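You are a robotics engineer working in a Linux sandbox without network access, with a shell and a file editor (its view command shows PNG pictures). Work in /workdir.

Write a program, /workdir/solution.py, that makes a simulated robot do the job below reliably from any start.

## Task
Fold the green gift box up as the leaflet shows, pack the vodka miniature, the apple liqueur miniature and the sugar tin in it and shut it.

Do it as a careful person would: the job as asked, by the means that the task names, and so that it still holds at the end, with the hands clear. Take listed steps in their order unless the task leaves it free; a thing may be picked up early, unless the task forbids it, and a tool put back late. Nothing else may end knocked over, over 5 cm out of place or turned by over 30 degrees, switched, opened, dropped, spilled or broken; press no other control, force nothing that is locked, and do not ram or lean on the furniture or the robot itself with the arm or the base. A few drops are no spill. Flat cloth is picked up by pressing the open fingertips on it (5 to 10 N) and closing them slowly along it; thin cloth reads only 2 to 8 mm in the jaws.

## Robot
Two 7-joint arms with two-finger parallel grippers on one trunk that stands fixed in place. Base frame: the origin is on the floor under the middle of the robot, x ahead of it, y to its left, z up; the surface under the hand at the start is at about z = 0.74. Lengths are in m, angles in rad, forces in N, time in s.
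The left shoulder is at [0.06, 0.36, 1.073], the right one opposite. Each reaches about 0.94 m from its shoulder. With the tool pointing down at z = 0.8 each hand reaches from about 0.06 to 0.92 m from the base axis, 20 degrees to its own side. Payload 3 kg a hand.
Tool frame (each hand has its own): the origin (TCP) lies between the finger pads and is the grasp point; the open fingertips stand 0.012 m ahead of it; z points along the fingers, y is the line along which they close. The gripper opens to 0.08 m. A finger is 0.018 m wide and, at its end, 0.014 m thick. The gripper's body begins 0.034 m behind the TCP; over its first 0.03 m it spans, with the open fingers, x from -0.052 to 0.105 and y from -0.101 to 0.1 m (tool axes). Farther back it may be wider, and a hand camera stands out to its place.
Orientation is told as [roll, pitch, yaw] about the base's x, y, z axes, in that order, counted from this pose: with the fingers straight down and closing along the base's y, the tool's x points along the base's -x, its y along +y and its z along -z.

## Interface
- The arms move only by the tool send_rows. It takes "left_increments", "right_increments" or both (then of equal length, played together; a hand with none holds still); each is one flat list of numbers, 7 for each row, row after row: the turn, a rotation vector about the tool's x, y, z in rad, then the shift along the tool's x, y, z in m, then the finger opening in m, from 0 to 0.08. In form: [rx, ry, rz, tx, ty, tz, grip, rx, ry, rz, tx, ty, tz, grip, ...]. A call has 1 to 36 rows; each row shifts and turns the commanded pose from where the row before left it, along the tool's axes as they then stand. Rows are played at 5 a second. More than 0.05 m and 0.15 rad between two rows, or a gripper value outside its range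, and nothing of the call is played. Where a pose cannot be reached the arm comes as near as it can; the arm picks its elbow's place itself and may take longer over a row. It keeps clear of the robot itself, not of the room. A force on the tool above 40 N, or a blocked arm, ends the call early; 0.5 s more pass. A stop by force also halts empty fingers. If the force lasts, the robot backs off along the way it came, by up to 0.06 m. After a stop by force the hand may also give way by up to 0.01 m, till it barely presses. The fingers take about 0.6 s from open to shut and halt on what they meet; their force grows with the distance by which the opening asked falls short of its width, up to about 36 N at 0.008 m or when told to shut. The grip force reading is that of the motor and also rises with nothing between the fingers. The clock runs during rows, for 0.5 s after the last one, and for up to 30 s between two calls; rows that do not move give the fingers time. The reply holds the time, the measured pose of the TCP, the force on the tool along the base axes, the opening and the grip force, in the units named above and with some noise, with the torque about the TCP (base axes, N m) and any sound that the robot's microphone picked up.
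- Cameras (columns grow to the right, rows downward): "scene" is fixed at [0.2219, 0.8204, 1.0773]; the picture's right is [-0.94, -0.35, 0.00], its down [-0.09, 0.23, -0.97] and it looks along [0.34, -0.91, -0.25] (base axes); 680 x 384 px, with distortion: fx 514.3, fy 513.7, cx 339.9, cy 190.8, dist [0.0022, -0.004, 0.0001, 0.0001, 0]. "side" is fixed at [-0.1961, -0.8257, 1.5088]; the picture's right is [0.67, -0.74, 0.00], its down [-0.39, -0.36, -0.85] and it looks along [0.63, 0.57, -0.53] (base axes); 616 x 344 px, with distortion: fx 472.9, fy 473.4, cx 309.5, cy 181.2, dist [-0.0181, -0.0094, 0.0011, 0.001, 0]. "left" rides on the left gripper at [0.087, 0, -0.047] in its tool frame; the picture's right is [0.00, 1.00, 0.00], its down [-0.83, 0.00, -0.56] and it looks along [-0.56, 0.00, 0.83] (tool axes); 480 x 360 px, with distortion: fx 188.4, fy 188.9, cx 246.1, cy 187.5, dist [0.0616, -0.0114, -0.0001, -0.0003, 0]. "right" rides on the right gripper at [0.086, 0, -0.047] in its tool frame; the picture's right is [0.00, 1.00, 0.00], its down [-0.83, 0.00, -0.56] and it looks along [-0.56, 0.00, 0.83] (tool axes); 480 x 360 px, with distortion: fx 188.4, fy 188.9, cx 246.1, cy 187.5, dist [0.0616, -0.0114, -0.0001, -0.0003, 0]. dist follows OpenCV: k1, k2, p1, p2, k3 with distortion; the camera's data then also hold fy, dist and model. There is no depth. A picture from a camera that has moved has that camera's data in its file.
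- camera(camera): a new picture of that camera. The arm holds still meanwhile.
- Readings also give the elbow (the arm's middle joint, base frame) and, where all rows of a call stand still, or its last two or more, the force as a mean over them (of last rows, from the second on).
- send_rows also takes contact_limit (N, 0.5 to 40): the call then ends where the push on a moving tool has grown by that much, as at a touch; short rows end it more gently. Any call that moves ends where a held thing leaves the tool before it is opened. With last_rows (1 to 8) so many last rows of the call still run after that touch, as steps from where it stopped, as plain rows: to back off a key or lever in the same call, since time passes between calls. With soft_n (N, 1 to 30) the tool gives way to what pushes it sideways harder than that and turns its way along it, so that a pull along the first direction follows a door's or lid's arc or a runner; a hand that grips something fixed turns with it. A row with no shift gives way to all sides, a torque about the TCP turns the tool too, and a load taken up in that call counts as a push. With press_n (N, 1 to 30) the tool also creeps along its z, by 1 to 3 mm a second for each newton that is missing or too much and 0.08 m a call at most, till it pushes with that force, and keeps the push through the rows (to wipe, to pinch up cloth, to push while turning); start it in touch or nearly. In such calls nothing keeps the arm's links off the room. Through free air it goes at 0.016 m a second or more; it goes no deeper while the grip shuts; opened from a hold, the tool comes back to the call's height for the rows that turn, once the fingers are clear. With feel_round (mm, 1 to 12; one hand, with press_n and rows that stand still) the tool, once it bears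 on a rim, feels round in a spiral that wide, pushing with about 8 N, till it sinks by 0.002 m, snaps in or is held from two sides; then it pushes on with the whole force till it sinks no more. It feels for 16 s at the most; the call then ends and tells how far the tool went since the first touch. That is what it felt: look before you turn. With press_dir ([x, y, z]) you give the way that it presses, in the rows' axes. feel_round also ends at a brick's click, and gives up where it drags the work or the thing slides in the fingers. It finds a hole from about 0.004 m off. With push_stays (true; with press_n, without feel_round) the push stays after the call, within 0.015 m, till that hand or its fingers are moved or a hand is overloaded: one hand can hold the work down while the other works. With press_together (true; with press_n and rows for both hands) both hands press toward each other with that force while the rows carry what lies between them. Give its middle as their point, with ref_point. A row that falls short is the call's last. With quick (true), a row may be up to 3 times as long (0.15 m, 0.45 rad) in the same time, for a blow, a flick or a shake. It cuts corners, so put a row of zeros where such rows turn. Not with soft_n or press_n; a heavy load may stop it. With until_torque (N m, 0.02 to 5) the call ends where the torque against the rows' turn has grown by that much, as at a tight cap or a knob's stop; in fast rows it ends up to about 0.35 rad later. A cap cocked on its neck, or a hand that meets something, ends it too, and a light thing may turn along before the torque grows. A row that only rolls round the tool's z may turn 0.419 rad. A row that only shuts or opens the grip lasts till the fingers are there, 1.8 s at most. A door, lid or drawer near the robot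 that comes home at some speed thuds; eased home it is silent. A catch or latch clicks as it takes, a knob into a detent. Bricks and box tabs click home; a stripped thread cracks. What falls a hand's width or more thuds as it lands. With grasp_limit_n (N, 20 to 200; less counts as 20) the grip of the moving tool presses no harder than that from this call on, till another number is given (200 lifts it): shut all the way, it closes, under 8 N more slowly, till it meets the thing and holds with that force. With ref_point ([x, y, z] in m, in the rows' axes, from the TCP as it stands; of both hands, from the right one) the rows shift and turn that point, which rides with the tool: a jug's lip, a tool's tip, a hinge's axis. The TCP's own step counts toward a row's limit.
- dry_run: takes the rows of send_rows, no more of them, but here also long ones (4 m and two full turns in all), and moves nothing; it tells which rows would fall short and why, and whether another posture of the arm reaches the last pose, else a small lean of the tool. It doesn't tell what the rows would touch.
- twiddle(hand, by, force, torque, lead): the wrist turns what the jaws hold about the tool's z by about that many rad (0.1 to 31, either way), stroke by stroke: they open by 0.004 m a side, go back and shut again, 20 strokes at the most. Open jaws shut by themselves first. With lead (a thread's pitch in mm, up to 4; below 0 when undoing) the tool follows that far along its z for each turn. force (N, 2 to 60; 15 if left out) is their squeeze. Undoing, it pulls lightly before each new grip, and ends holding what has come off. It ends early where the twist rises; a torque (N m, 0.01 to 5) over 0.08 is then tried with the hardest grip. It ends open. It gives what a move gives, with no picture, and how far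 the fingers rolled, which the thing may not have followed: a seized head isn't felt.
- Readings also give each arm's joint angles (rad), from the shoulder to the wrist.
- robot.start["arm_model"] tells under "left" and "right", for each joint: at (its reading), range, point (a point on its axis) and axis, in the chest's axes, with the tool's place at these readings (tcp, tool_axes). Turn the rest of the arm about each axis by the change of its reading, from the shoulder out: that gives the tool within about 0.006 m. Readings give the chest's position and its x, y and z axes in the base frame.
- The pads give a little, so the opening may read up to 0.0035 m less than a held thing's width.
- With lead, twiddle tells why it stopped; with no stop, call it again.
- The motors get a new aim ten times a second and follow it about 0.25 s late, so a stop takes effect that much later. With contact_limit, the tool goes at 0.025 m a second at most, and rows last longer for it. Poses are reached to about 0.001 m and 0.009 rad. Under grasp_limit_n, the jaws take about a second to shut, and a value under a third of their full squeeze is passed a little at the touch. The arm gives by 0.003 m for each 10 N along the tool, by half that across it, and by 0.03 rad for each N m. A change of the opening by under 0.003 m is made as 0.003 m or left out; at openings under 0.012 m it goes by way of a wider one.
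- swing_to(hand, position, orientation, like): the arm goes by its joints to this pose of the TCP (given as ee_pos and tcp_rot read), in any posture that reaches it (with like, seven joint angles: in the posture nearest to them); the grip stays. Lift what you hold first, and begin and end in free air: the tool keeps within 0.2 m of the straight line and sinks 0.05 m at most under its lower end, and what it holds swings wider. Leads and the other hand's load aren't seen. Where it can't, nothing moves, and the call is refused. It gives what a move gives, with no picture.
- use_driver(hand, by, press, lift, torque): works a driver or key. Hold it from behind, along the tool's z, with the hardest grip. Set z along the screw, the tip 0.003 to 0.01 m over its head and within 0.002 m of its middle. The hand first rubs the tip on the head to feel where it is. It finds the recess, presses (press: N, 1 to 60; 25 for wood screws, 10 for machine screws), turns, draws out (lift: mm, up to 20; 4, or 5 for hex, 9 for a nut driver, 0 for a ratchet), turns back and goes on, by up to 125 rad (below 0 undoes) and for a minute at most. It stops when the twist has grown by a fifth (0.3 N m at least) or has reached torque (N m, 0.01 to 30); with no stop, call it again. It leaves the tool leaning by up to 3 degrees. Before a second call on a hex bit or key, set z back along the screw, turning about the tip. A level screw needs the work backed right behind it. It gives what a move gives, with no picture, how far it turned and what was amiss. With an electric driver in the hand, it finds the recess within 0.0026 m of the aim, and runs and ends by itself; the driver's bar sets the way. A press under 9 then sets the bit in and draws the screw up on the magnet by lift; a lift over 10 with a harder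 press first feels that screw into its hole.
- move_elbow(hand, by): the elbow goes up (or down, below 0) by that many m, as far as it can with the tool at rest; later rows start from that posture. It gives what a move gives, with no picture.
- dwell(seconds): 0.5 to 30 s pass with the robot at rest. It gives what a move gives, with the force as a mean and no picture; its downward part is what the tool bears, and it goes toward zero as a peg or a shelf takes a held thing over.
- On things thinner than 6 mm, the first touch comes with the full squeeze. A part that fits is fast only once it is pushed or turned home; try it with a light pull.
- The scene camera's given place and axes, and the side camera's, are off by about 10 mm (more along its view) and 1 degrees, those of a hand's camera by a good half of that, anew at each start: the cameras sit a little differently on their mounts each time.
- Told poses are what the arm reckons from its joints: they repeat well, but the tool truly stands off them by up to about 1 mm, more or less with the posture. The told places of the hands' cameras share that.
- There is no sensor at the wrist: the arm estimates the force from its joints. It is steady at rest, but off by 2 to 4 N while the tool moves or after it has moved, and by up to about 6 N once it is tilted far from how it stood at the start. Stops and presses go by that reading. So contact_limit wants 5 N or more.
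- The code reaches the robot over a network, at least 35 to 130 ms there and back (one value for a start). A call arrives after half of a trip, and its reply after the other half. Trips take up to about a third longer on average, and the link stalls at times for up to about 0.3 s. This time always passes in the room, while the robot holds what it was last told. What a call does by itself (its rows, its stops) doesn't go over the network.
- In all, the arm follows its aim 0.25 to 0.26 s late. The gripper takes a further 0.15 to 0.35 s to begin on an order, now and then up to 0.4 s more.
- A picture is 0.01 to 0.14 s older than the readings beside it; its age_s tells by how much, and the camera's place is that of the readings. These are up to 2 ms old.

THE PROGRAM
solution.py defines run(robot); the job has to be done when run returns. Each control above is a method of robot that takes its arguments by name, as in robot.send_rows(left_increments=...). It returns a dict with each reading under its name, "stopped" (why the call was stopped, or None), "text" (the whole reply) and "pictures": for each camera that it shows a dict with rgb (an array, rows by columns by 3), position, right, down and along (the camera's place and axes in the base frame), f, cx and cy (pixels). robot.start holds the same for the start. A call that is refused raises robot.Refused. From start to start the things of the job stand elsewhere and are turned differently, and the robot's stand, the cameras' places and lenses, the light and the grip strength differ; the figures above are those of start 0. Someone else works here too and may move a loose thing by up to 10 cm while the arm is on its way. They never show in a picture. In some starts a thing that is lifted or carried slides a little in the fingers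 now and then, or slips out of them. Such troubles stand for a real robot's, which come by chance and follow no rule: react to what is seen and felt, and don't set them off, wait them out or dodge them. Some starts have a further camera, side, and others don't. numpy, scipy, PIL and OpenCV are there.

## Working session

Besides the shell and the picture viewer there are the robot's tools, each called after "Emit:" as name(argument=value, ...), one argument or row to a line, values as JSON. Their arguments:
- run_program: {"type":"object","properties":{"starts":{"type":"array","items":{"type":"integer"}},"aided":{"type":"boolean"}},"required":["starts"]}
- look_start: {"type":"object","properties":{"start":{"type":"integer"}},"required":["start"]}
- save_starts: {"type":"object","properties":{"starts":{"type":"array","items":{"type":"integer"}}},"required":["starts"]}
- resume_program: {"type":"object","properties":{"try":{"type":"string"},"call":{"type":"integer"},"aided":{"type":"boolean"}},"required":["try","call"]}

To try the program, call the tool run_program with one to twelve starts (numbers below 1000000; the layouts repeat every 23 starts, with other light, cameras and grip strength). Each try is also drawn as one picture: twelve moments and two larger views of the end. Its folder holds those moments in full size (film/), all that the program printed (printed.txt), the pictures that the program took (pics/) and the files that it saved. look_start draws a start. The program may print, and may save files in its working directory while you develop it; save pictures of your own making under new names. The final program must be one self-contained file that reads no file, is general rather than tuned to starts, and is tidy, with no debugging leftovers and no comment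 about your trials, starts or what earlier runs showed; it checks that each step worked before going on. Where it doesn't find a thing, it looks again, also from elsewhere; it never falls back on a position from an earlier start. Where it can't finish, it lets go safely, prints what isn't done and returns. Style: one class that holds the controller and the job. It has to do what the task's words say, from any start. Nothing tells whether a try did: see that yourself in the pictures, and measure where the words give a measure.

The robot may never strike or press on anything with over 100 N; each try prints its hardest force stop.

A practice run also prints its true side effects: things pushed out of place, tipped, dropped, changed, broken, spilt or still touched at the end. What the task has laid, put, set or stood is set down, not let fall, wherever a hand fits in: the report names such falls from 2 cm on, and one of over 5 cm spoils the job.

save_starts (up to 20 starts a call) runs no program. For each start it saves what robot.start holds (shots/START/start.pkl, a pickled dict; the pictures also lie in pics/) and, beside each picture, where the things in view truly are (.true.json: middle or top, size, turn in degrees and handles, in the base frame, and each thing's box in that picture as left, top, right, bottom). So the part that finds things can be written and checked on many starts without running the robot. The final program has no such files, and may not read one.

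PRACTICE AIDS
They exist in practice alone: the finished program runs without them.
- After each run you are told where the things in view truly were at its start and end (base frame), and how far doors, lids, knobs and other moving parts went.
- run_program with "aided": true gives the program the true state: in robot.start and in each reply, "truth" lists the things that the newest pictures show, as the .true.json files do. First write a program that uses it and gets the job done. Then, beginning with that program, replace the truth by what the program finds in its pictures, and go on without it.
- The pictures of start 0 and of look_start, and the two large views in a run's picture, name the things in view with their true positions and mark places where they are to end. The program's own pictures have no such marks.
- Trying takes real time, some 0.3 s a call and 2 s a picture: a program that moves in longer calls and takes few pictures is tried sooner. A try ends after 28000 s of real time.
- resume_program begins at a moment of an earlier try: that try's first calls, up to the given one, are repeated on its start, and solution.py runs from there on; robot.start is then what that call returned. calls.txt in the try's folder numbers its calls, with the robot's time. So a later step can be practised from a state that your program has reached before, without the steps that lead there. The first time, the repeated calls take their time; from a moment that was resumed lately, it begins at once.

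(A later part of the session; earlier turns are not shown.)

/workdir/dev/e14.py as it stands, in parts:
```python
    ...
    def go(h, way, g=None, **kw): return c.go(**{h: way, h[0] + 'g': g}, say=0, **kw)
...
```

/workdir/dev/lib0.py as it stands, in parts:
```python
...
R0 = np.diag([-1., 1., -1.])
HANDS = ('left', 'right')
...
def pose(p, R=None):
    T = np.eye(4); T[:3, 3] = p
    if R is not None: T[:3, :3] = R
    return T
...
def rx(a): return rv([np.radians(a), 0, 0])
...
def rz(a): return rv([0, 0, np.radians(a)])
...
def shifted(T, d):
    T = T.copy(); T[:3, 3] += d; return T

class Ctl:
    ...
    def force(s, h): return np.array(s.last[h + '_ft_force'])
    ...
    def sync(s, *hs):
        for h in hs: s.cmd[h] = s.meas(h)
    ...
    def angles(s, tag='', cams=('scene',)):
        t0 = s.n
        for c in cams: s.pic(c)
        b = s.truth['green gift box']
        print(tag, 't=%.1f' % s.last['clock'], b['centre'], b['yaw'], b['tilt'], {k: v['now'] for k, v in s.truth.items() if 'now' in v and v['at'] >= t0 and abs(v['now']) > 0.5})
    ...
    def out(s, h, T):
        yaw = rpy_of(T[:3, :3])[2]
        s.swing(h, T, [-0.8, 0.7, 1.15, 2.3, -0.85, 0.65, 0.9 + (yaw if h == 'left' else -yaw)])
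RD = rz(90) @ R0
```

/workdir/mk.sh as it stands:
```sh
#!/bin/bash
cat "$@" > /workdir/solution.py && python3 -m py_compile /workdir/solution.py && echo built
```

Emit:
run_program(
  starts=[22],
  aided=true,
)

```text
start 22: the program ran to its end; ended at 47 s after 30 calls; force stops 0; side effects: gift box lid is still touched; picture: runs/034_start22/film.png
truly, at the start (base frame, m): green gift box middle [0.477, 0.067, 0.741], turned -93.0 degrees; vodka miniature middle [0.439, -0.247, 0.75], turned -108.0 degrees; green gift box inside top [0.481, 0.067, 0.743], turned -93.0 degrees; apple liqueur miniature middle [0.673, -0.192, 0.75], turned 126.0 degrees; sugar tin middle [0.775, 0.191, 0.749], turned -144.0 degrees; green gift box left lid wing middle [0.669, 0.171, 0.741], turned to 0.0 degrees (shut 90.0, open 0.0); green gift box left back ear middle [0.576, 0.189, 0.741], turned to 0.0 degrees (shut 90.0, open 0.0); green gift box lid middle [0.661, 0.056, 0.741], turned to -0.0 degrees (shut 90.0, open 0.0); green gift box back wall middle [0.57, 0.061, 0.741], turned to -0.0 degrees (shut 90.0, open 0.0); green gift box right inner wall middle [0.465, -0.137, 0.741], turned to 0.0 degrees (shut 90.0, open 0.0); green gift box left outer wall middle [0.485, 0.202, 0.741], turned to 0.0 degrees (shut 90.0, open 0.0); green gift box left wall top middle [0.487, 0.236, 0.741], turned to 0.0 degrees (shut 90.0, open 0.0); green gift box right back ear middle [0.561, -0.066, 0.741], turned to 0.0 degrees (shut 90.0, open 0.0); green gift box left inner wall middle [0.489, 0.271, 0.741], turned to 0.0 degrees (shut 90.0, open 0.0); green gift box right wall top middle [0.467, -0.103, 0.741], turned to 0.0 degrees (shut 90.0, open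 0.0); green gift box tuck flap middle [0.749, 0.051, 0.741], turned to -0.0 degrees (shut 90.0, open 0.0)
truly, at the end (base frame, m): green gift box middle [0.481, 0.068, 0.742], turned -94.0 degrees; vodka miniature middle [0.439, -0.247, 0.75], turned -108.0 degrees; green gift box inside top [0.485, 0.068, 0.743], turned -94.0 degrees; apple liqueur miniature middle [0.673, -0.192, 0.75], turned 126.0 degrees; sugar tin middle [0.775, 0.191, 0.749], turned -144.0 degrees; green gift box lid middle [0.665, 0.056, 0.741], turned to 0.0 degrees (shut 90.0, open 0.0); green gift box right lid wing middle [0.659, -0.059, 0.742], turned to 0.0 degrees (shut 90.0, open 0.0); green gift box front wall middle [0.41, 0.073, 0.771], turned to 72.0 degrees (shut 90.0, open 0.0); green gift box back wall middle [0.574, 0.062, 0.741], turned to -0.0 degrees (shut 90.0, open 0.0); green gift box tuck flap middle [0.753, 0.051, 0.742], turned to 0.0 degrees (shut 90.0, open 0.0); green gift box left front ear middle [0.418, 0.2, 0.77], turned to -0.9 degrees (shut 90.0, open 0.0); green gift box right back ear middle [0.565, -0.065, 0.742], turned to 0.0 degrees (shut 90.0, open 0.0); green gift box left lid wing middle [0.674, 0.172, 0.742], turned to 0.0 degrees (shut 90.0, open 0.0); green gift box right front ear middle [0.402, -0.054, 0.77], turned to -0.9 degrees (shut 90.0, open 0.0); green gift box left back ear middle [0.581, 0.189, 0.742], turned to 0.0 degrees (shut 90.0, open 0.0); green gift box left outer wall middle [0.49, 0.203, 0.742], turned to -0.0 degrees (shut 90.0, open 0.0)
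truly, parts that move: green gift box left lid wing turns from 90 (shut) to 0 (open) degrees: 0 at the start, 0 to 0 on the way, 0 at the end; green gift box left back ear turns from 90 (shut) to 0 (open) degrees: 0 at the start, 0 to 0 on the way, 0 at the end; green gift box lid turns from 90 (shut) to 0 (open) degrees: -0 at the start, -0 to -0 on the way, 0 at the end; green gift box back wall turns from 90 (shut) to 0 (open) degrees: -0 at the start, -0 to 0.8 on the way, -0 at the end; green gift box right inner wall turns from 90 (shut) to 0 (open) degrees: 0 at the start, 0 to 0 on the way, 0 at the end; green gift box left outer wall turns from 90 (shut) to 0 (open) degrees: 0 at the start, 0 to 0.1 on the way, -0 at the end; green gift box left wall top turns from 90 (shut) to 0 (open) degrees: 0 at the start, 0 to 0 on the way, 0 at the end; green gift box right back ear turns from 90 (shut) to 0 (open) degrees: 0 at the start, 0 to 0 on the way, 0 at the end
a t=0.0 [0.477, 0.067, 0.741] -93.0 0 {}
pre w=0.0745 FK=[-1.4 -7.5 -1.4] FH=[ 2.8 -2.1 13.9] t=13.1 [0.479, 0.067, 0.741] -93.0 0 {}
20 w=0.0745 FK=[-1.2 -6.3 -5.7] FH=[ 3.1  0.3 14.5] t=15.3 [0.48, 0.067, 0.742] -94.0 1 {'back wall': 0.8, 'front wall': 14.0}
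50 w=0.0737 FK=[ -1.2 -10.    0.4] FH=[ 2.3  0.9 13.3] t=18.4 [0.48, 0.067, 0.741] -94.0 0 {'front wall': 44.3}
off w=0.076 FK=[-0.4  0.8 -1.4] FH=[ 2.3  0.4 13.6] t=20.4 [0.48, 0.067, 0.741] -94.0 0 {'front wall': 17.4}
100 w=0.0752 FK=[ 0.1 -4.6  1. ] FH=[ 0.1  3.  11.2] t=30.5 [0.481, 0.068, 0.742] -94.0 0 {'front wall': 94.7}
rest w=0.076 FK=[ 0.6 -0.5  0.1] FH=[ 0.5  2.4 11.3] t=33.4 [0.481, 0.068, 0.742] -94.0 0 {'front wall': 46.6}
123 w=0.0756 FK=[-0.7 -3.1  4.7] FH=[ 0.   2.7 11.3] t=37.2 [0.481, 0.068, 0.741] -94.0 0 {'front wall': 118.2}
rest w=0.076 FK=[-0.1  1.   0.2] FH=[ 0.3  2.4 11.3] t=40.0 [0.481, 0.068, 0.742] -94.0 0 {'front wall': 59.3}
146 w=0.0749 FK=[-1.8 -6.4  9.9] FH=[ 0.1  3.2 10.9] t=44.3 [0.481, 0.068, 0.741] -94.0 0 {'front wall': 139.1, 'left front ear': -4.3, 'right front ear': -4.3}
rest w=0.076 FK=[-0.2  0.8 -0.9] FH=[-0.1  2.4 11.3] t=47.2 [0.481, 0.068, 0.742] -94.0 0 {'front wall': 72.0, 'left front ear': -0.9, 'right front ear': -0.9}
```

```bash
cd /workdir
cat >> dev/lib0.py <<'E'
def chain(a1, a2, s, off=1.5):
    a = np.radians([a1, a1 + a2, a1 + 2 * a2]); d = np.c_[np.cos(a), np.sin(a)]
    return np.array([103.4, 1.5]) + 62.9 * d[0] + 6.8 * d[1] + s * d[2] + off * np.array([d[2, 1], -d[2, 0]])
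RL = R0; RR = rz(180) @ R0
class Exp(Ctl):
    def P(s, x, y, z, R=RD, pt=(0, 0, 12)):
        return s.B @ pose(np.array([x, y, z]) / 1e3 - R @ (np.array(pt) / 1e3), R)
    def mv(s, h, way, g=None, **kw): return s.go(**{h: way, h[0] + 'g': g}, say=0, **kw)
    def up(s, h, dz, g=None): s.mv(h, shifted(s.cmd[h], [0, 0, dz / 1e3]), g)
    def rep(s, tag, cams=('scene',)):
        txt = s.last.get('text', ''); snd = [l for l in txt.split('\n') if 'click' in l or 'sound' in l or 'heard' in l or 'thud' in l]
        s.angles(f"{tag} " + ' '.join(f"{h[0]}:w={s.last[h+'_grip_width']*1e3:.1f} F={np.round(s.B[:3,:3].T@s.force(h),1)}" for h in HANDS) + ' '.join(snd), cams)
    def Fpose(s, x, a, R, r=50):
        t = np.radians(a); return s.P(x, -61.6 - r * np.cos(t), 1.5 + r * np.sin(t), rx(90 - a) @ R, (0, 0, 0))
E
cat > dev/e15.py <<'E'
def run(robot):
    c = Exp(robot); P = c.P; c.B = pose([0.481, 0.068, 0.74], rz(-93.6))
    c.up('right', 20); c.sync('right'); c.go(left=shifted(c.cmd['left'], [0, 0, .1]), right=P(200, 100, 160, RR), say=0)
    c.out('left', P(-80, -75, 140, RL)); c.out('right', P(200, -90, 140, RR))
    c.mv('left', [c.Fpose(-80, 75, RL, 110), c.Fpose(-80, 75, RL)], .04); c.mv('left', None, 0.); c.rep('pinch')
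    c.mv('left', [c.Fpose(-80, a, RL) for a in (80, 86)], step=.01); c.rep('86')
    def ear(a, r=44, z=24):
        t = np.radians(a); n = np.array([np.sin(t), -np.cos(t)]); off = 1.5 + 9 * abs(n[0]) + 14 * abs(n[1])
        corner = -np.sign(n) * [9, 14] if 0 else 0
        p = np.array([100, -63.5]) + r * np.array([np.cos(t), np.sin(t)]) + off * n
        return P(p[0], p[1], z, RR)
    c.mv('right', [ear(-12, z=100), ear(-12)], 0.)
    c.mv('right', [ear(a, 38) for a in range(0, 156, 11)], step=.02); c.rep('ear')
    c.mv('right', [ear(a, 38) for a in range(140, 59, -20)] + [ear(60, 38, 100)], step=.03); c.rep('ear rest')
E
./mk.sh dev/lib0.py dev/e15.py && python3 dev/fake.py 22
```

```text
built
22 calls 14 t 22
```

```bash
cd /workdir && ls dev runs | head -100
```

```text
dev:
e1.py
e10.py
e11.py
e12.py
e13.py
e14.py
e15.py
e2.py
e3.py
e4.py
e5.py
e6.py
e7.py
e8.py
e9.py
fake.py
geo.py
lib0.py
rect_hand.py
tools.py

runs:
003_start22
004_start22
005_start22
006_start22
007_start22
008_start22
009_start22
010_start22
011_start22
012_start22
013_start22
014_start22
015_start22
016_start13
017_start13
018_start13
019_start13
020_start13
021_start13
022_start13
023_start13
024_start13
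025_start13
026_start15
027_start15
028_start15
029_start15
029_start18
029_start22
029_start6
029_start7
030_start15
030_start18
030_start6
030_start7
031_start18
032_start18
033_start15
033_start18
033_start6
034_start22
```

```bash
cd /workdir && cat dev/lib0.py && cat dev/e15.py && cat dev/e12.py && cat dev/e14.py
```

```text
import time, pickle
import numpy as np
import cv2
from scipy.spatial.transform import Rotation as Rot
np.set_printoptions(precision=4, suppress=True, linewidth=200)
R0 = np.diag([-1., 1., -1.])
HANDS = ('left', 'right')
def rot_of(rpy): return Rot.from_euler('xyz', rpy).as_matrix() @ R0
def rpy_of(R): return Rot.from_matrix(R @ R0).as_euler('xyz')
def pose(p, R=None):
    T = np.eye(4); T[:3, 3] = p
    if R is not None: T[:3, :3] = R
    return T
def rv(v): return Rot.from_rotvec(v).as_matrix()
def rx(a): return rv([np.radians(a), 0, 0])
def ry(a): return rv([0, np.radians(a), 0])
def rz(a): return rv([0, 0, np.radians(a)])
def logR(R): return Rot.from_matrix(R).as_rotvec()
def lerp(A, B, s):
    return pose(A[:3, 3] + s * (B[:3, 3] - A[:3, 3]), A[:3, :3] @ rv(s * logR(A[:3, :3].T @ B[:3, :3])))
def shifted(T, d):
    T = T.copy(); T[:3, 3] += d; return T

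class Ctl:
    def __init__(s, robot):
        s.r = robot; s.last = robot.start; s.truth = {}; s.n = 0
        s.cmd = {h: s.meas(h) for h in HANDS}
        s.grip = {h: min(0.08, max(0., s.last[h + '_grip_width'])) for h in HANDS}
        for h in HANDS:
            if s.grip[h] < 0.002: s.grip[h] = 0.
        s.note(robot.start); s.t0 = time.time(); s.n = 0
    def note(s, rep):
        s.last = {**s.last, **rep}
        t = rep.get('truth')
        if t:
            if isinstance(t, dict): t = t.get('things', t)
            for x in t: s.truth[x['name'].replace('green gift box ', '')] = dict(x, at=s.n)
    def meas(s, h): return pose(s.last[h + '_ee_pos'], rot_of(s.last[h + '_tcp_rot']))
    def force(s, h): return np.array(s.last[h + '_ft_force'])
    def go(s, left=None, right=None, step=0.04, turn=0.13, lg=None, rg=None, say=True, **kw):
        way = {'left': left, 'right': right}; g = {'left': lg, 'right': rg}
        for h in HANDS:
            if g[h] is not None:
                s.grip[h] = g[h] if np.isscalar(g[h]) else g[h][-1]
                if way[h] is None: way[h] = [s.cmd[h]]
        way = {h: ([w] if isinstance(w, np.ndarray) else list(w)) for h, w in way.items() if w is not None}
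        n = max(len(w) for w in way.values())
        for h in way: way[h] = [s.cmd[h]] + way[h] + [way[h][-1]] * (n - len(way[h]))
        seq = {h: [] for h in way}; gs = {h: [] for h in way}
        cost = np.zeros(n)
        for i in range(n):
            for h, w in way.items():
                cost[i] = max(cost[i], np.linalg.norm(w[i + 1][:3, 3] - w[i][:3, 3]) / 0.045, np.linalg.norm(logR(w[i][:3, :3].T @ w[i + 1][:3, :3])) / 0.14)
        top = min(step / 0.045, 1.); acc = 0.22
        for i in range(n):
            done = 0.; before = cost[:i].sum(); after = cost[i + 1:].sum(); ss = []
            while True:
                left_ = cost[i] - done
                v = min(top, np.sqrt(2 * acc * (before + done)) + acc / 2 + .05, max(np.sqrt(2 * acc * (left_ + after)) - acc, 0.06))
                done += v; ss.append(done)
                if done >= cost[i] - 1e-9: break
            ss = np.array(ss) / ss[-1]
            for h, w in way.items():
                seq[h] += [lerp(w[i], w[i + 1], f) for f in ss]
                gs[h] += [s.grip[h] if g[h] is None or np.isscalar(g[h]) else g[h][min(i, len(g[h]) - 1)]] * len(ss)
        m = len(next(iter(seq.values())))
        for a in range(0, m, 36):
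            args = {}
            for h in seq:
                rows = []; P = s.cmd[h]
                for T, gg in zip(seq[h][a:a + 36], gs[h][a:a + 36]):
                    rows += list(logR(P[:3, :3].T @ T[:3, :3])) + list(P[:3, :3].T @ (T[:3, 3] - P[:3, 3])) + [gg]
                    P = T
                args[h + '_increments'] = [float(v) for v in rows]; s.cmd[h] = P
            t = time.time()
            s.note(s.r.send_rows(**args, **kw)); s.n += 1
            if say:
                msg = f"#{s.n} t={s.last['clock']} real={time.time()-t:.1f} rows={len(rows)//7}"
                for h in seq:
                    M = s.meas(h); msg += f" | {h[0]} err={np.round((M[:3,3]-s.cmd[h][:3,3])*1e3,1)} a={np.degrees(np.linalg.norm(logR(M[:3,:3].T@s.cmd[h][:3,:3]))):.1f} F={s.force(h)} w={s.last[h+'_grip_width']}"
                print(msg, (s.last['stopped'] or '')[:60])
            if s.last['stopped'] and 'passed' in s.last['stopped']:
                print(s.last['stopped']); s.angles('STOP'); raise SystemExit('force')
            for h in seq:
                if not s.last['stopped'] and 'press_n' not in kw and np.linalg.norm(s.meas(h)[:3,3]-s.cmd[h][:3,3])>0.02:
                    print(s.last['text']); raise SystemExit('short')
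            if s.last['stopped'] or 'press_n' in kw or 'soft_n' in kw:
                for h in seq: s.cmd[h] = s.meas(h)
                if s.last['stopped']: return s.last
        return s.last
    def sync(s, *hs):
        for h in hs: s.cmd[h] = s.meas(h)
    def pic(s, cam):
        s.note(s.r.camera(camera=cam)); s.n += 1
        return s.last['pictures'][cam]
    def angles(s, tag='', cams=('scene',)):
        t0 = s.n
        for c in cams: s.pic(c)
        b = s.truth['green gift box']
        print(tag, 't=%.1f' % s.last['clock'], b['centre'], b['yaw'], b['tilt'], {k: v['now'] for k, v in s.truth.items() if 'now' in v and v['at'] >= t0 and abs(v['now']) > 0.5})
    def boxframe(s):
        b = s.truth['green gift box']; c = np.array(b['centre']); yaw = b['yaw']
        num = []
        for k, off in (('tuck flap', 90), ('lid', 90), ('back wall', 90), ('left inner wall', 180), ('right inner wall', 0), ('left wall top', 180), ('right wall top', 0)):
            if k in s.truth and 'pivot' in s.truth[k]:
                v = np.array(s.truth[k]['pivot']) - c
                d = (np.degrees(np.arctan2(v[1], v[0])) - off - yaw + 180) % 360 - 180
                if abs(d) < 1 and np.linalg.norm(v) > 0.1: num.append(d)
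        if num: yaw += np.mean(num)
        return pose([c[0], c[1], 0.74], rz(yaw))

    def swing(s, h, T, like):
        s.note(s.r.swing_to(hand=h, position=[float(v) for v in T[:3, 3]], orientation=[float(v) for v in rpy_of(T[:3, :3])], like=[float(v) for v in like])); s.n += 1
        s.cmd[h] = s.meas(h)
    def out(s, h, T):
        yaw = rpy_of(T[:3, :3])[2]
        s.swing(h, T, [-0.8, 0.7, 1.15, 2.3, -0.85, 0.65, 0.9 + (yaw if h == 'left' else -yaw)])
RD = rz(90) @ R0
def chain(a1, a2, s, off=1.5):
    a = np.radians([a1, a1 + a2, a1 + 2 * a2]); d = np.c_[np.cos(a), np.sin(a)]
    return np.array([103.4, 1.5]) + 62.9 * d[0] + 6.8 * d[1] + s * d[2] + off * np.array([d[2, 1], -d[2, 0]])
RL = R0; RR = rz(180) @ R0
class Exp(Ctl):
    def P(s, x, y, z, R=RD, pt=(0, 0, 12)):
        return s.B @ pose(np.array([x, y, z]) / 1e3 - R @ (np.array(pt) / 1e3), R)
    def mv(s, h, way, g=None, **kw): return s.go(**{h: way, h[0] + 'g': g}, say=0, **kw)
    def up(s, h, dz, g=None): s.mv(h, shifted(s.cmd[h], [0, 0, dz / 1e3]), g)
    def rep(s, tag, cams=('scene',)):
        txt = s.last.get('text', ''); snd = [l for l in txt.split('\n') if 'click' in l or 'sound' in l or 'heard' in l or 'thud' in l]
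        s.angles(f"{tag} " + ' '.join(f"{h[0]}:w={s.last[h+'_grip_width']*1e3:.1f} F={np.round(s.B[:3,:3].T@s.force(h),1)}" for h in HANDS) + ' '.join(snd), cams)
    def Fpose(s, x, a, R, r=50):
        t = np.radians(a); return s.P(x, -61.6 - r * np.cos(t), 1.5 + r * np.sin(t), rx(90 - a) @ R, (0, 0, 0))
def run(robot):
    c = Exp(robot); P = c.P; c.B = pose([0.481, 0.068, 0.74], rz(-93.6))
    c.up('right', 20); c.sync('right'); c.go(left=shifted(c.cmd['left'], [0, 0, .1]), right=P(200, 100, 160, RR), say=0)
    c.out('left', P(-80, -75, 140, RL)); c.out('right', P(200, -90, 140, RR))
    c.mv('left', [c.Fpose(-80, 75, RL, 110), c.Fpose(-80, 75, RL)], .04); c.mv('left', None, 0.); c.rep('pinch')
    c.mv('left', [c.Fpose(-80, a, RL) for a in (80, 86)], step=.01); c.rep('86')
    def ear(a, r=44, z=24):
        t = np.radians(a); n = np.array([np.sin(t), -np.cos(t)]); off = 1.5 + 9 * abs(n[0]) + 14 * abs(n[1])
        corner = -np.sign(n) * [9, 14] if 0 else 0
        p = np.array([100, -63.5]) + r * np.array([np.cos(t), np.sin(t)]) + off * n
        return P(p[0], p[1], z, RR)
    c.mv('right', [ear(-12, z=100), ear(-12)], 0.)
    c.mv('right', [ear(a, 38) for a in range(0, 156, 11)], step=.02); c.rep('ear')
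    c.mv('right', [ear(a, 38) for a in range(140, 59, -20)] + [ear(60, 38, 100)], step=.03); c.rep('ear rest')
def chain(a1, a2, s, off=1.5):
    a = np.radians([a1, a1 + a2, a1 + 2 * a2]); d = np.c_[np.cos(a), np.sin(a)]
    return np.array([103.4, 1.5]) + 62.9 * d[0] + 6.8 * d[1] + s * d[2] + off * np.array([d[2, 1], -d[2, 0]])
def run(robot):
    c = Ctl(robot)
    c.angles('a', ('scene', 'left', 'right')); B = c.boxframe()
    RD = rz(90) @ R0
    def P(x, y, z, R, pt=(0, 0, 12)):
        return B @ pose(np.array([x, y, z]) / 1e3 - R @ (np.array(pt) / 1e3), R)
    def rep(tag):
        c.angles(f"{tag} w={c.last['right_grip_width']} FR={np.round(B[:3,:3].T@c.force('right'),1)}", ('scene', 'left'))
    W = 38; pt = (0, W / 2 + 14, 12); RL = ry(-15) @ R0
    c.go(left=[P(-200, 0, 200, R0)], lg=0.08, say=0)
    def q(t): print(t, *[(np.round(c.last[h + '_joint angles'], 2), np.round(c.last[h + '_elbow'], 2)) for h in HANDS])
    c.go(left=P(-90, 0, 100, RL, (9, 0, 12)), right=P(245, 0, 100, RD, pt), say=0); q('before')
    for h in HANDS: c.note(robot.move_elbow(hand=h, by=-0.06))
    q('after')
    c.go(left=[P(-90, 0, 6, RL, (9, 0, 12))], right=[P(241, 0, 4, RD, pt)], rg=W / 1e3, say=0)
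    c.go(left=[c.cmd['left']] * 7, press_n=18, push_stays=True, say=0)
    c.go(right=[P(238, 0, 1, RD, pt), P(230.5, 0, 1, RD, pt)], step=0.003, say=0)
    way = []
    for a in (2, 5, 10, 20, 30, 40, 50, 60):
        x, z = chain(a, 0.4 * a, 60.9, 0); way.append(P(x - np.interp(a, [0, 30], [3.5, 2]), 0, z - np.interp(a, [0, 40], [.5, 4]), RD, pt))
    c.go(right=way[:3], step=0.004, say=0); c.go(right=way[3:], step=0.015, say=0); rep('60')
    c.go(right=P(205, 0, 110, RD, pt), say=0); rep('off')
    way = [P(215, 0, 62, RD, pt), P(200, 0, 62, RD, pt)]
    for a1, a2 in ((40, 14), (48, 21), (60, 26), (72, 31), (83, 37), (90, 45)):
        x, z = chain(a1, a2, 43); x = max(x, chain(a1, a2, 61)[0]); way.append(P(x, 0, z, RD, pt))
    c.go(right=way, step=0.015, say=0); rep('flat')
    way = []; g = []
    for a2 in (50, 55, 60, 65, 70):
        x, z = chain(90, a2, 29 + (a2 - 45) / 5); w = 107.5 - x; g.append(w / 1e3); way.append(P(x, 0, z, RD, (0, w / 2, 12)))
    c.go(right=way, rg=g, step=0.004, say=0); rep('70')
    way = []; g = []
    for a2 in (75, 80):
        x, z = chain(90, a2, 29 + (a2 - 45) / 5); w = 107.5 - x; g.append(w / 1e3); way.append(P(x, 0, z, RD, (0, w / 2, 12)))
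    c.go(right=way, rg=g, step=0.004, say=0); rep('80')
    c.go(right=P(100, 0, 26, RD), rg=0.010, say=0); c.go(right=[c.cmd['right']] * 3, say=0); rep('shut'); print(c.last['text'][-200:])
    c.go(rg=0.05, say=0); c.go(right=P(110, 0, 180, RD), say=0); rep('free'); q('end')
def run(robot):
    c = Ctl(robot)
    c.angles('a', ('scene', 'left', 'right')); B = c.boxframe()
    def P(x, y, z, R=RD, pt=(0, 0, 12)):
        return B @ pose(np.array([x, y, z]) / 1e3 - R @ (np.array(pt) / 1e3), R)
    H, K = ('left', 'right') if B[1, 1] > 0 else ('right', 'left')
    sg = 1 if K == 'right' else -1
    RK = R0 if sg < 0 else rz(180) @ R0
    W = 76; pt = (0, -sg * (W / 2 + 14), 12); X = 32 * sg
    def go(h, way, g=None, **kw): return c.go(**{h: way, h[0] + 'g': g}, say=0, **kw)
    def rep(tag):
        M = np.linalg.inv(B) @ c.meas(K)
        c.angles(f"{tag} w={c.last[K+'_grip_width']} FK={np.round(B[:3,:3].T@c.force(K),1)} FH={np.round(B[:3,:3].T@c.force(H),1)}", (K,))
    RH = RK @ rz(180); c.out(H, P(-60 * sg, 100, 200, RH)); c.out(K, P(100 * sg, -135, 200, RK))
    c.go(**{H: [P(-X, 62, 60, RH), P(-X, 62, 6, RH)], K: [P(X, -135, 60, RK, pt), P(X, -131, 4, RK, pt)], H[0] + 'g': .08, K[0] + 'g': W / 1e3}, say=0)
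    go(H, P(-X, 62, -4, RH), step=0.003)
    pre = 5.
    go(K, [P(X, -128, 1.0, RK, pt), P(X, -124.3 + pre, 1.0, RK, pt)], step=0.002); rep('pre')
    def edge(a, r=62.7, off=0.5):
        t = np.radians(a); return -61.6 - r * np.cos(t) - off * np.sin(t), 1.5 + r * np.sin(t) - off * np.cos(t)
    for a0, a1 in ((0, 20), (20, 50)):
        go(K, [P(X, edge(a, 62.7 - pre)[0], edge(a, 62.7 - pre)[1], RK, pt) for a in np.linspace(a0, a1, 7)[1:]], step=0.004); rep(a1)
    go(K, P(X, -140, 50, RK, pt)); rep('off')
    go(H, [P(-X, 62, 12, RH), P(-X, 185, 12, RH), P(-X, 185, 6, RH)]); go(H, P(-X, 185, -4, RH), step=0.003)
    go(K, [P(X, -135, 20, RK, pt), P(X, -128, 6, RK, pt)])
    def path(a):
        t = np.radians(a)
        if a >= 90: r = 50; return P(X, -60 - r * np.cos(t) - 1.5 * np.sin(t), 1.5 + r * np.sin(t) - 1.5 * np.cos(t), RK, pt)
        y, z = edge(a, 62.7, 1.5); return P(X, y + 1.6, z - np.interp(a, [15, 40, 90], [11, 11, 12.7]), RK, pt)
    a0 = 15
    for a1 in (100, 123, 146):
        go(K, [path(a) for a in np.linspace(a0, a1, (a1 - a0) // 7 + 1)], step=0.012); rep(a1)
        a0 = int(0.45 * a1) - 5
        go(K, [path(a) for a in np.linspace(a1, a0, 7)[1:]], step=0.02); rep('rest')
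```

Emit:
resume_program(
  try="034_start22",
  call=30,
  aided=true,
)

```text
start 22: the program ran to its end; ended at 72 s after 14 calls; force stops 0; side effects: gift box front is still touched; picture: runs/035_start22/film.png
truly, at the start (base frame, m): green gift box middle [0.477, 0.067, 0.741], turned -93.0 degrees; vodka miniature middle [0.439, -0.247, 0.75], turned -108.0 degrees; green gift box inside top [0.481, 0.067, 0.743], turned -93.0 degrees; apple liqueur miniature middle [0.673, -0.192, 0.75], turned 126.0 degrees; sugar tin middle [0.775, 0.191, 0.749], turned -144.0 degrees; green gift box left lid wing middle [0.669, 0.171, 0.741], turned to 0.0 degrees (shut 90.0, open 0.0); green gift box left back ear middle [0.576, 0.189, 0.741], turned to 0.0 degrees (shut 90.0, open 0.0); green gift box lid middle [0.661, 0.056, 0.741], turned to -0.0 degrees (shut 90.0, open 0.0); green gift box back wall middle [0.57, 0.061, 0.741], turned to -0.0 degrees (shut 90.0, open 0.0); green gift box right inner wall middle [0.465, -0.137, 0.741], turned to 0.0 degrees (shut 90.0, open 0.0); green gift box left outer wall middle [0.485, 0.202, 0.741], turned to 0.0 degrees (shut 90.0, open 0.0); green gift box left wall top middle [0.487, 0.236, 0.741], turned to 0.0 degrees (shut 90.0, open 0.0); green gift box right back ear middle [0.561, -0.066, 0.741], turned to 0.0 degrees (shut 90.0, open 0.0); green gift box left inner wall middle [0.489, 0.271, 0.741], turned to 0.0 degrees (shut 90.0, open 0.0); green gift box right wall top middle [0.467, -0.103, 0.741], turned to 0.0 degrees (shut 90.0, open 0.0); green gift box tuck flap middle [0.749, 0.051, 0.741], turned to -0.0 degrees (shut 90.0, open 0.0)
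truly, at the end (base frame, m): green gift box middle [0.483, 0.069, 0.742], turned -93.0 degrees; vodka miniature middle [0.439, -0.247, 0.75], turned -108.0 degrees; green gift box inside top [0.487, 0.069, 0.743], turned -93.0 degrees; apple liqueur miniature middle [0.673, -0.192, 0.75], turned 126.0 degrees; sugar tin middle [0.775, 0.191, 0.749], turned -144.0 degrees; green gift box left front ear middle [0.425, 0.2, 0.772], turned to -0.9 degrees (shut 90.0, open 0.0); green gift box front wall middle [0.419, 0.073, 0.773], turned to 85.6 degrees (shut 90.0, open 0.0); green gift box right front ear middle [0.441, -0.03, 0.774], turned to 86.0 degrees (shut 90.0, open 0.0); green gift box left outer wall middle [0.49, 0.204, 0.742], turned to 0.2 degrees (shut 90.0, open 0.0); green gift box right outer wall middle [0.475, -0.066, 0.742], turned to 0.0 degrees (shut 90.0, open 0.0); green gift box left wall top middle [0.492, 0.239, 0.742], turned to 0.0 degrees (shut 90.0, open 0.0); green gift box right wall top middle [0.474, -0.1, 0.742], turned to 0.0 degrees (shut 90.0, open 0.0); green gift box right inner wall middle [0.472, -0.135, 0.742], turned to -0.0 degrees (shut 90.0, open 0.0); green gift box left inner wall middle [0.493, 0.273, 0.742], turned to -0.0 degrees (shut 90.0, open 0.0); green gift box left back ear middle [0.581, 0.192, 0.742], turned to 0.2 degrees (shut 90.0, open 0.0); green gift box right back ear middle [0.567, -0.063, 0.742], turned to 0.0 degrees (shut 90.0, open 0.0)
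truly, parts that move: green gift box left lid wing turns from 90 (shut) to 0 (open) degrees: 0 at the start, 0 to 0 on the way, 0 at the end; green gift box left back ear turns from 90 (shut) to 0 (open) degrees: 0 at the start, 0 to 0.2 on the way, 0.2 at the end; green gift box lid turns from 90 (shut) to 0 (open) degrees: -0 at the start, -0 to -0 on the way, 0 at the end; green gift box back wall turns from 90 (shut) to 0 (open) degrees: -0 at the start, -0 to 0.8 on the way, -0 at the end; green gift box right inner wall turns from 90 (shut) to 0 (open) degrees: 0 at the start, 0 to 0 on the way, -0 at the end; green gift box left outer wall turns from 90 (shut) to 0 (open) degrees: 0 at the start, 0 to 0.2 on the way, 0.2 at the end; green gift box left wall top turns from 90 (shut) to 0 (open) degrees: 0 at the start, 0 to 0 on the way, 0 at the end; green gift box right back ear turns from 90 (shut) to 0 (open) degrees: 0 at the start, 0 to 0 on the way, 0 at the end
pinch l:w=3.0 F=[ 1.5  0.5 -1.7] r:w=80.2 F=[-0.5  0.4 -0.9] t=59.0 [0.483, 0.069, 0.742] -93.0 0 {'front wall': 74.6, 'left front ear': -0.9, 'right front ear': -0.9}
86 l:w=3.0 F=[ 0.5  0.7 -1.8] r:w=80.2 F=[ 0.1  0.6 -1.1] t=61.6 [0.483, 0.07, 0.742] -93.0 0 {'front wall': 85.5, 'left front ear': -0.9, 'right front ear': -0.9}
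ear l:w=3.0 F=[-0.6  0.4  1. ] r:w=0.0 F=[-0.1  1.3 -3.5] t=68.6 [0.482, 0.069, 0.742] -93.0 0 {'front wall': 85.5, 'left front ear': -0.9, 'right front ear': 166.9}
ear rest l:w=3.0 F=[ 0.1  1.2 -1.4] r:w=0.0 F=[-1.3  0.8 -1.6] t=71.8 [0.483, 0.069, 0.742] -93.0 0 {'front wall': 85.6, 'left front ear': -0.9, 'right front ear': 86.0}
```

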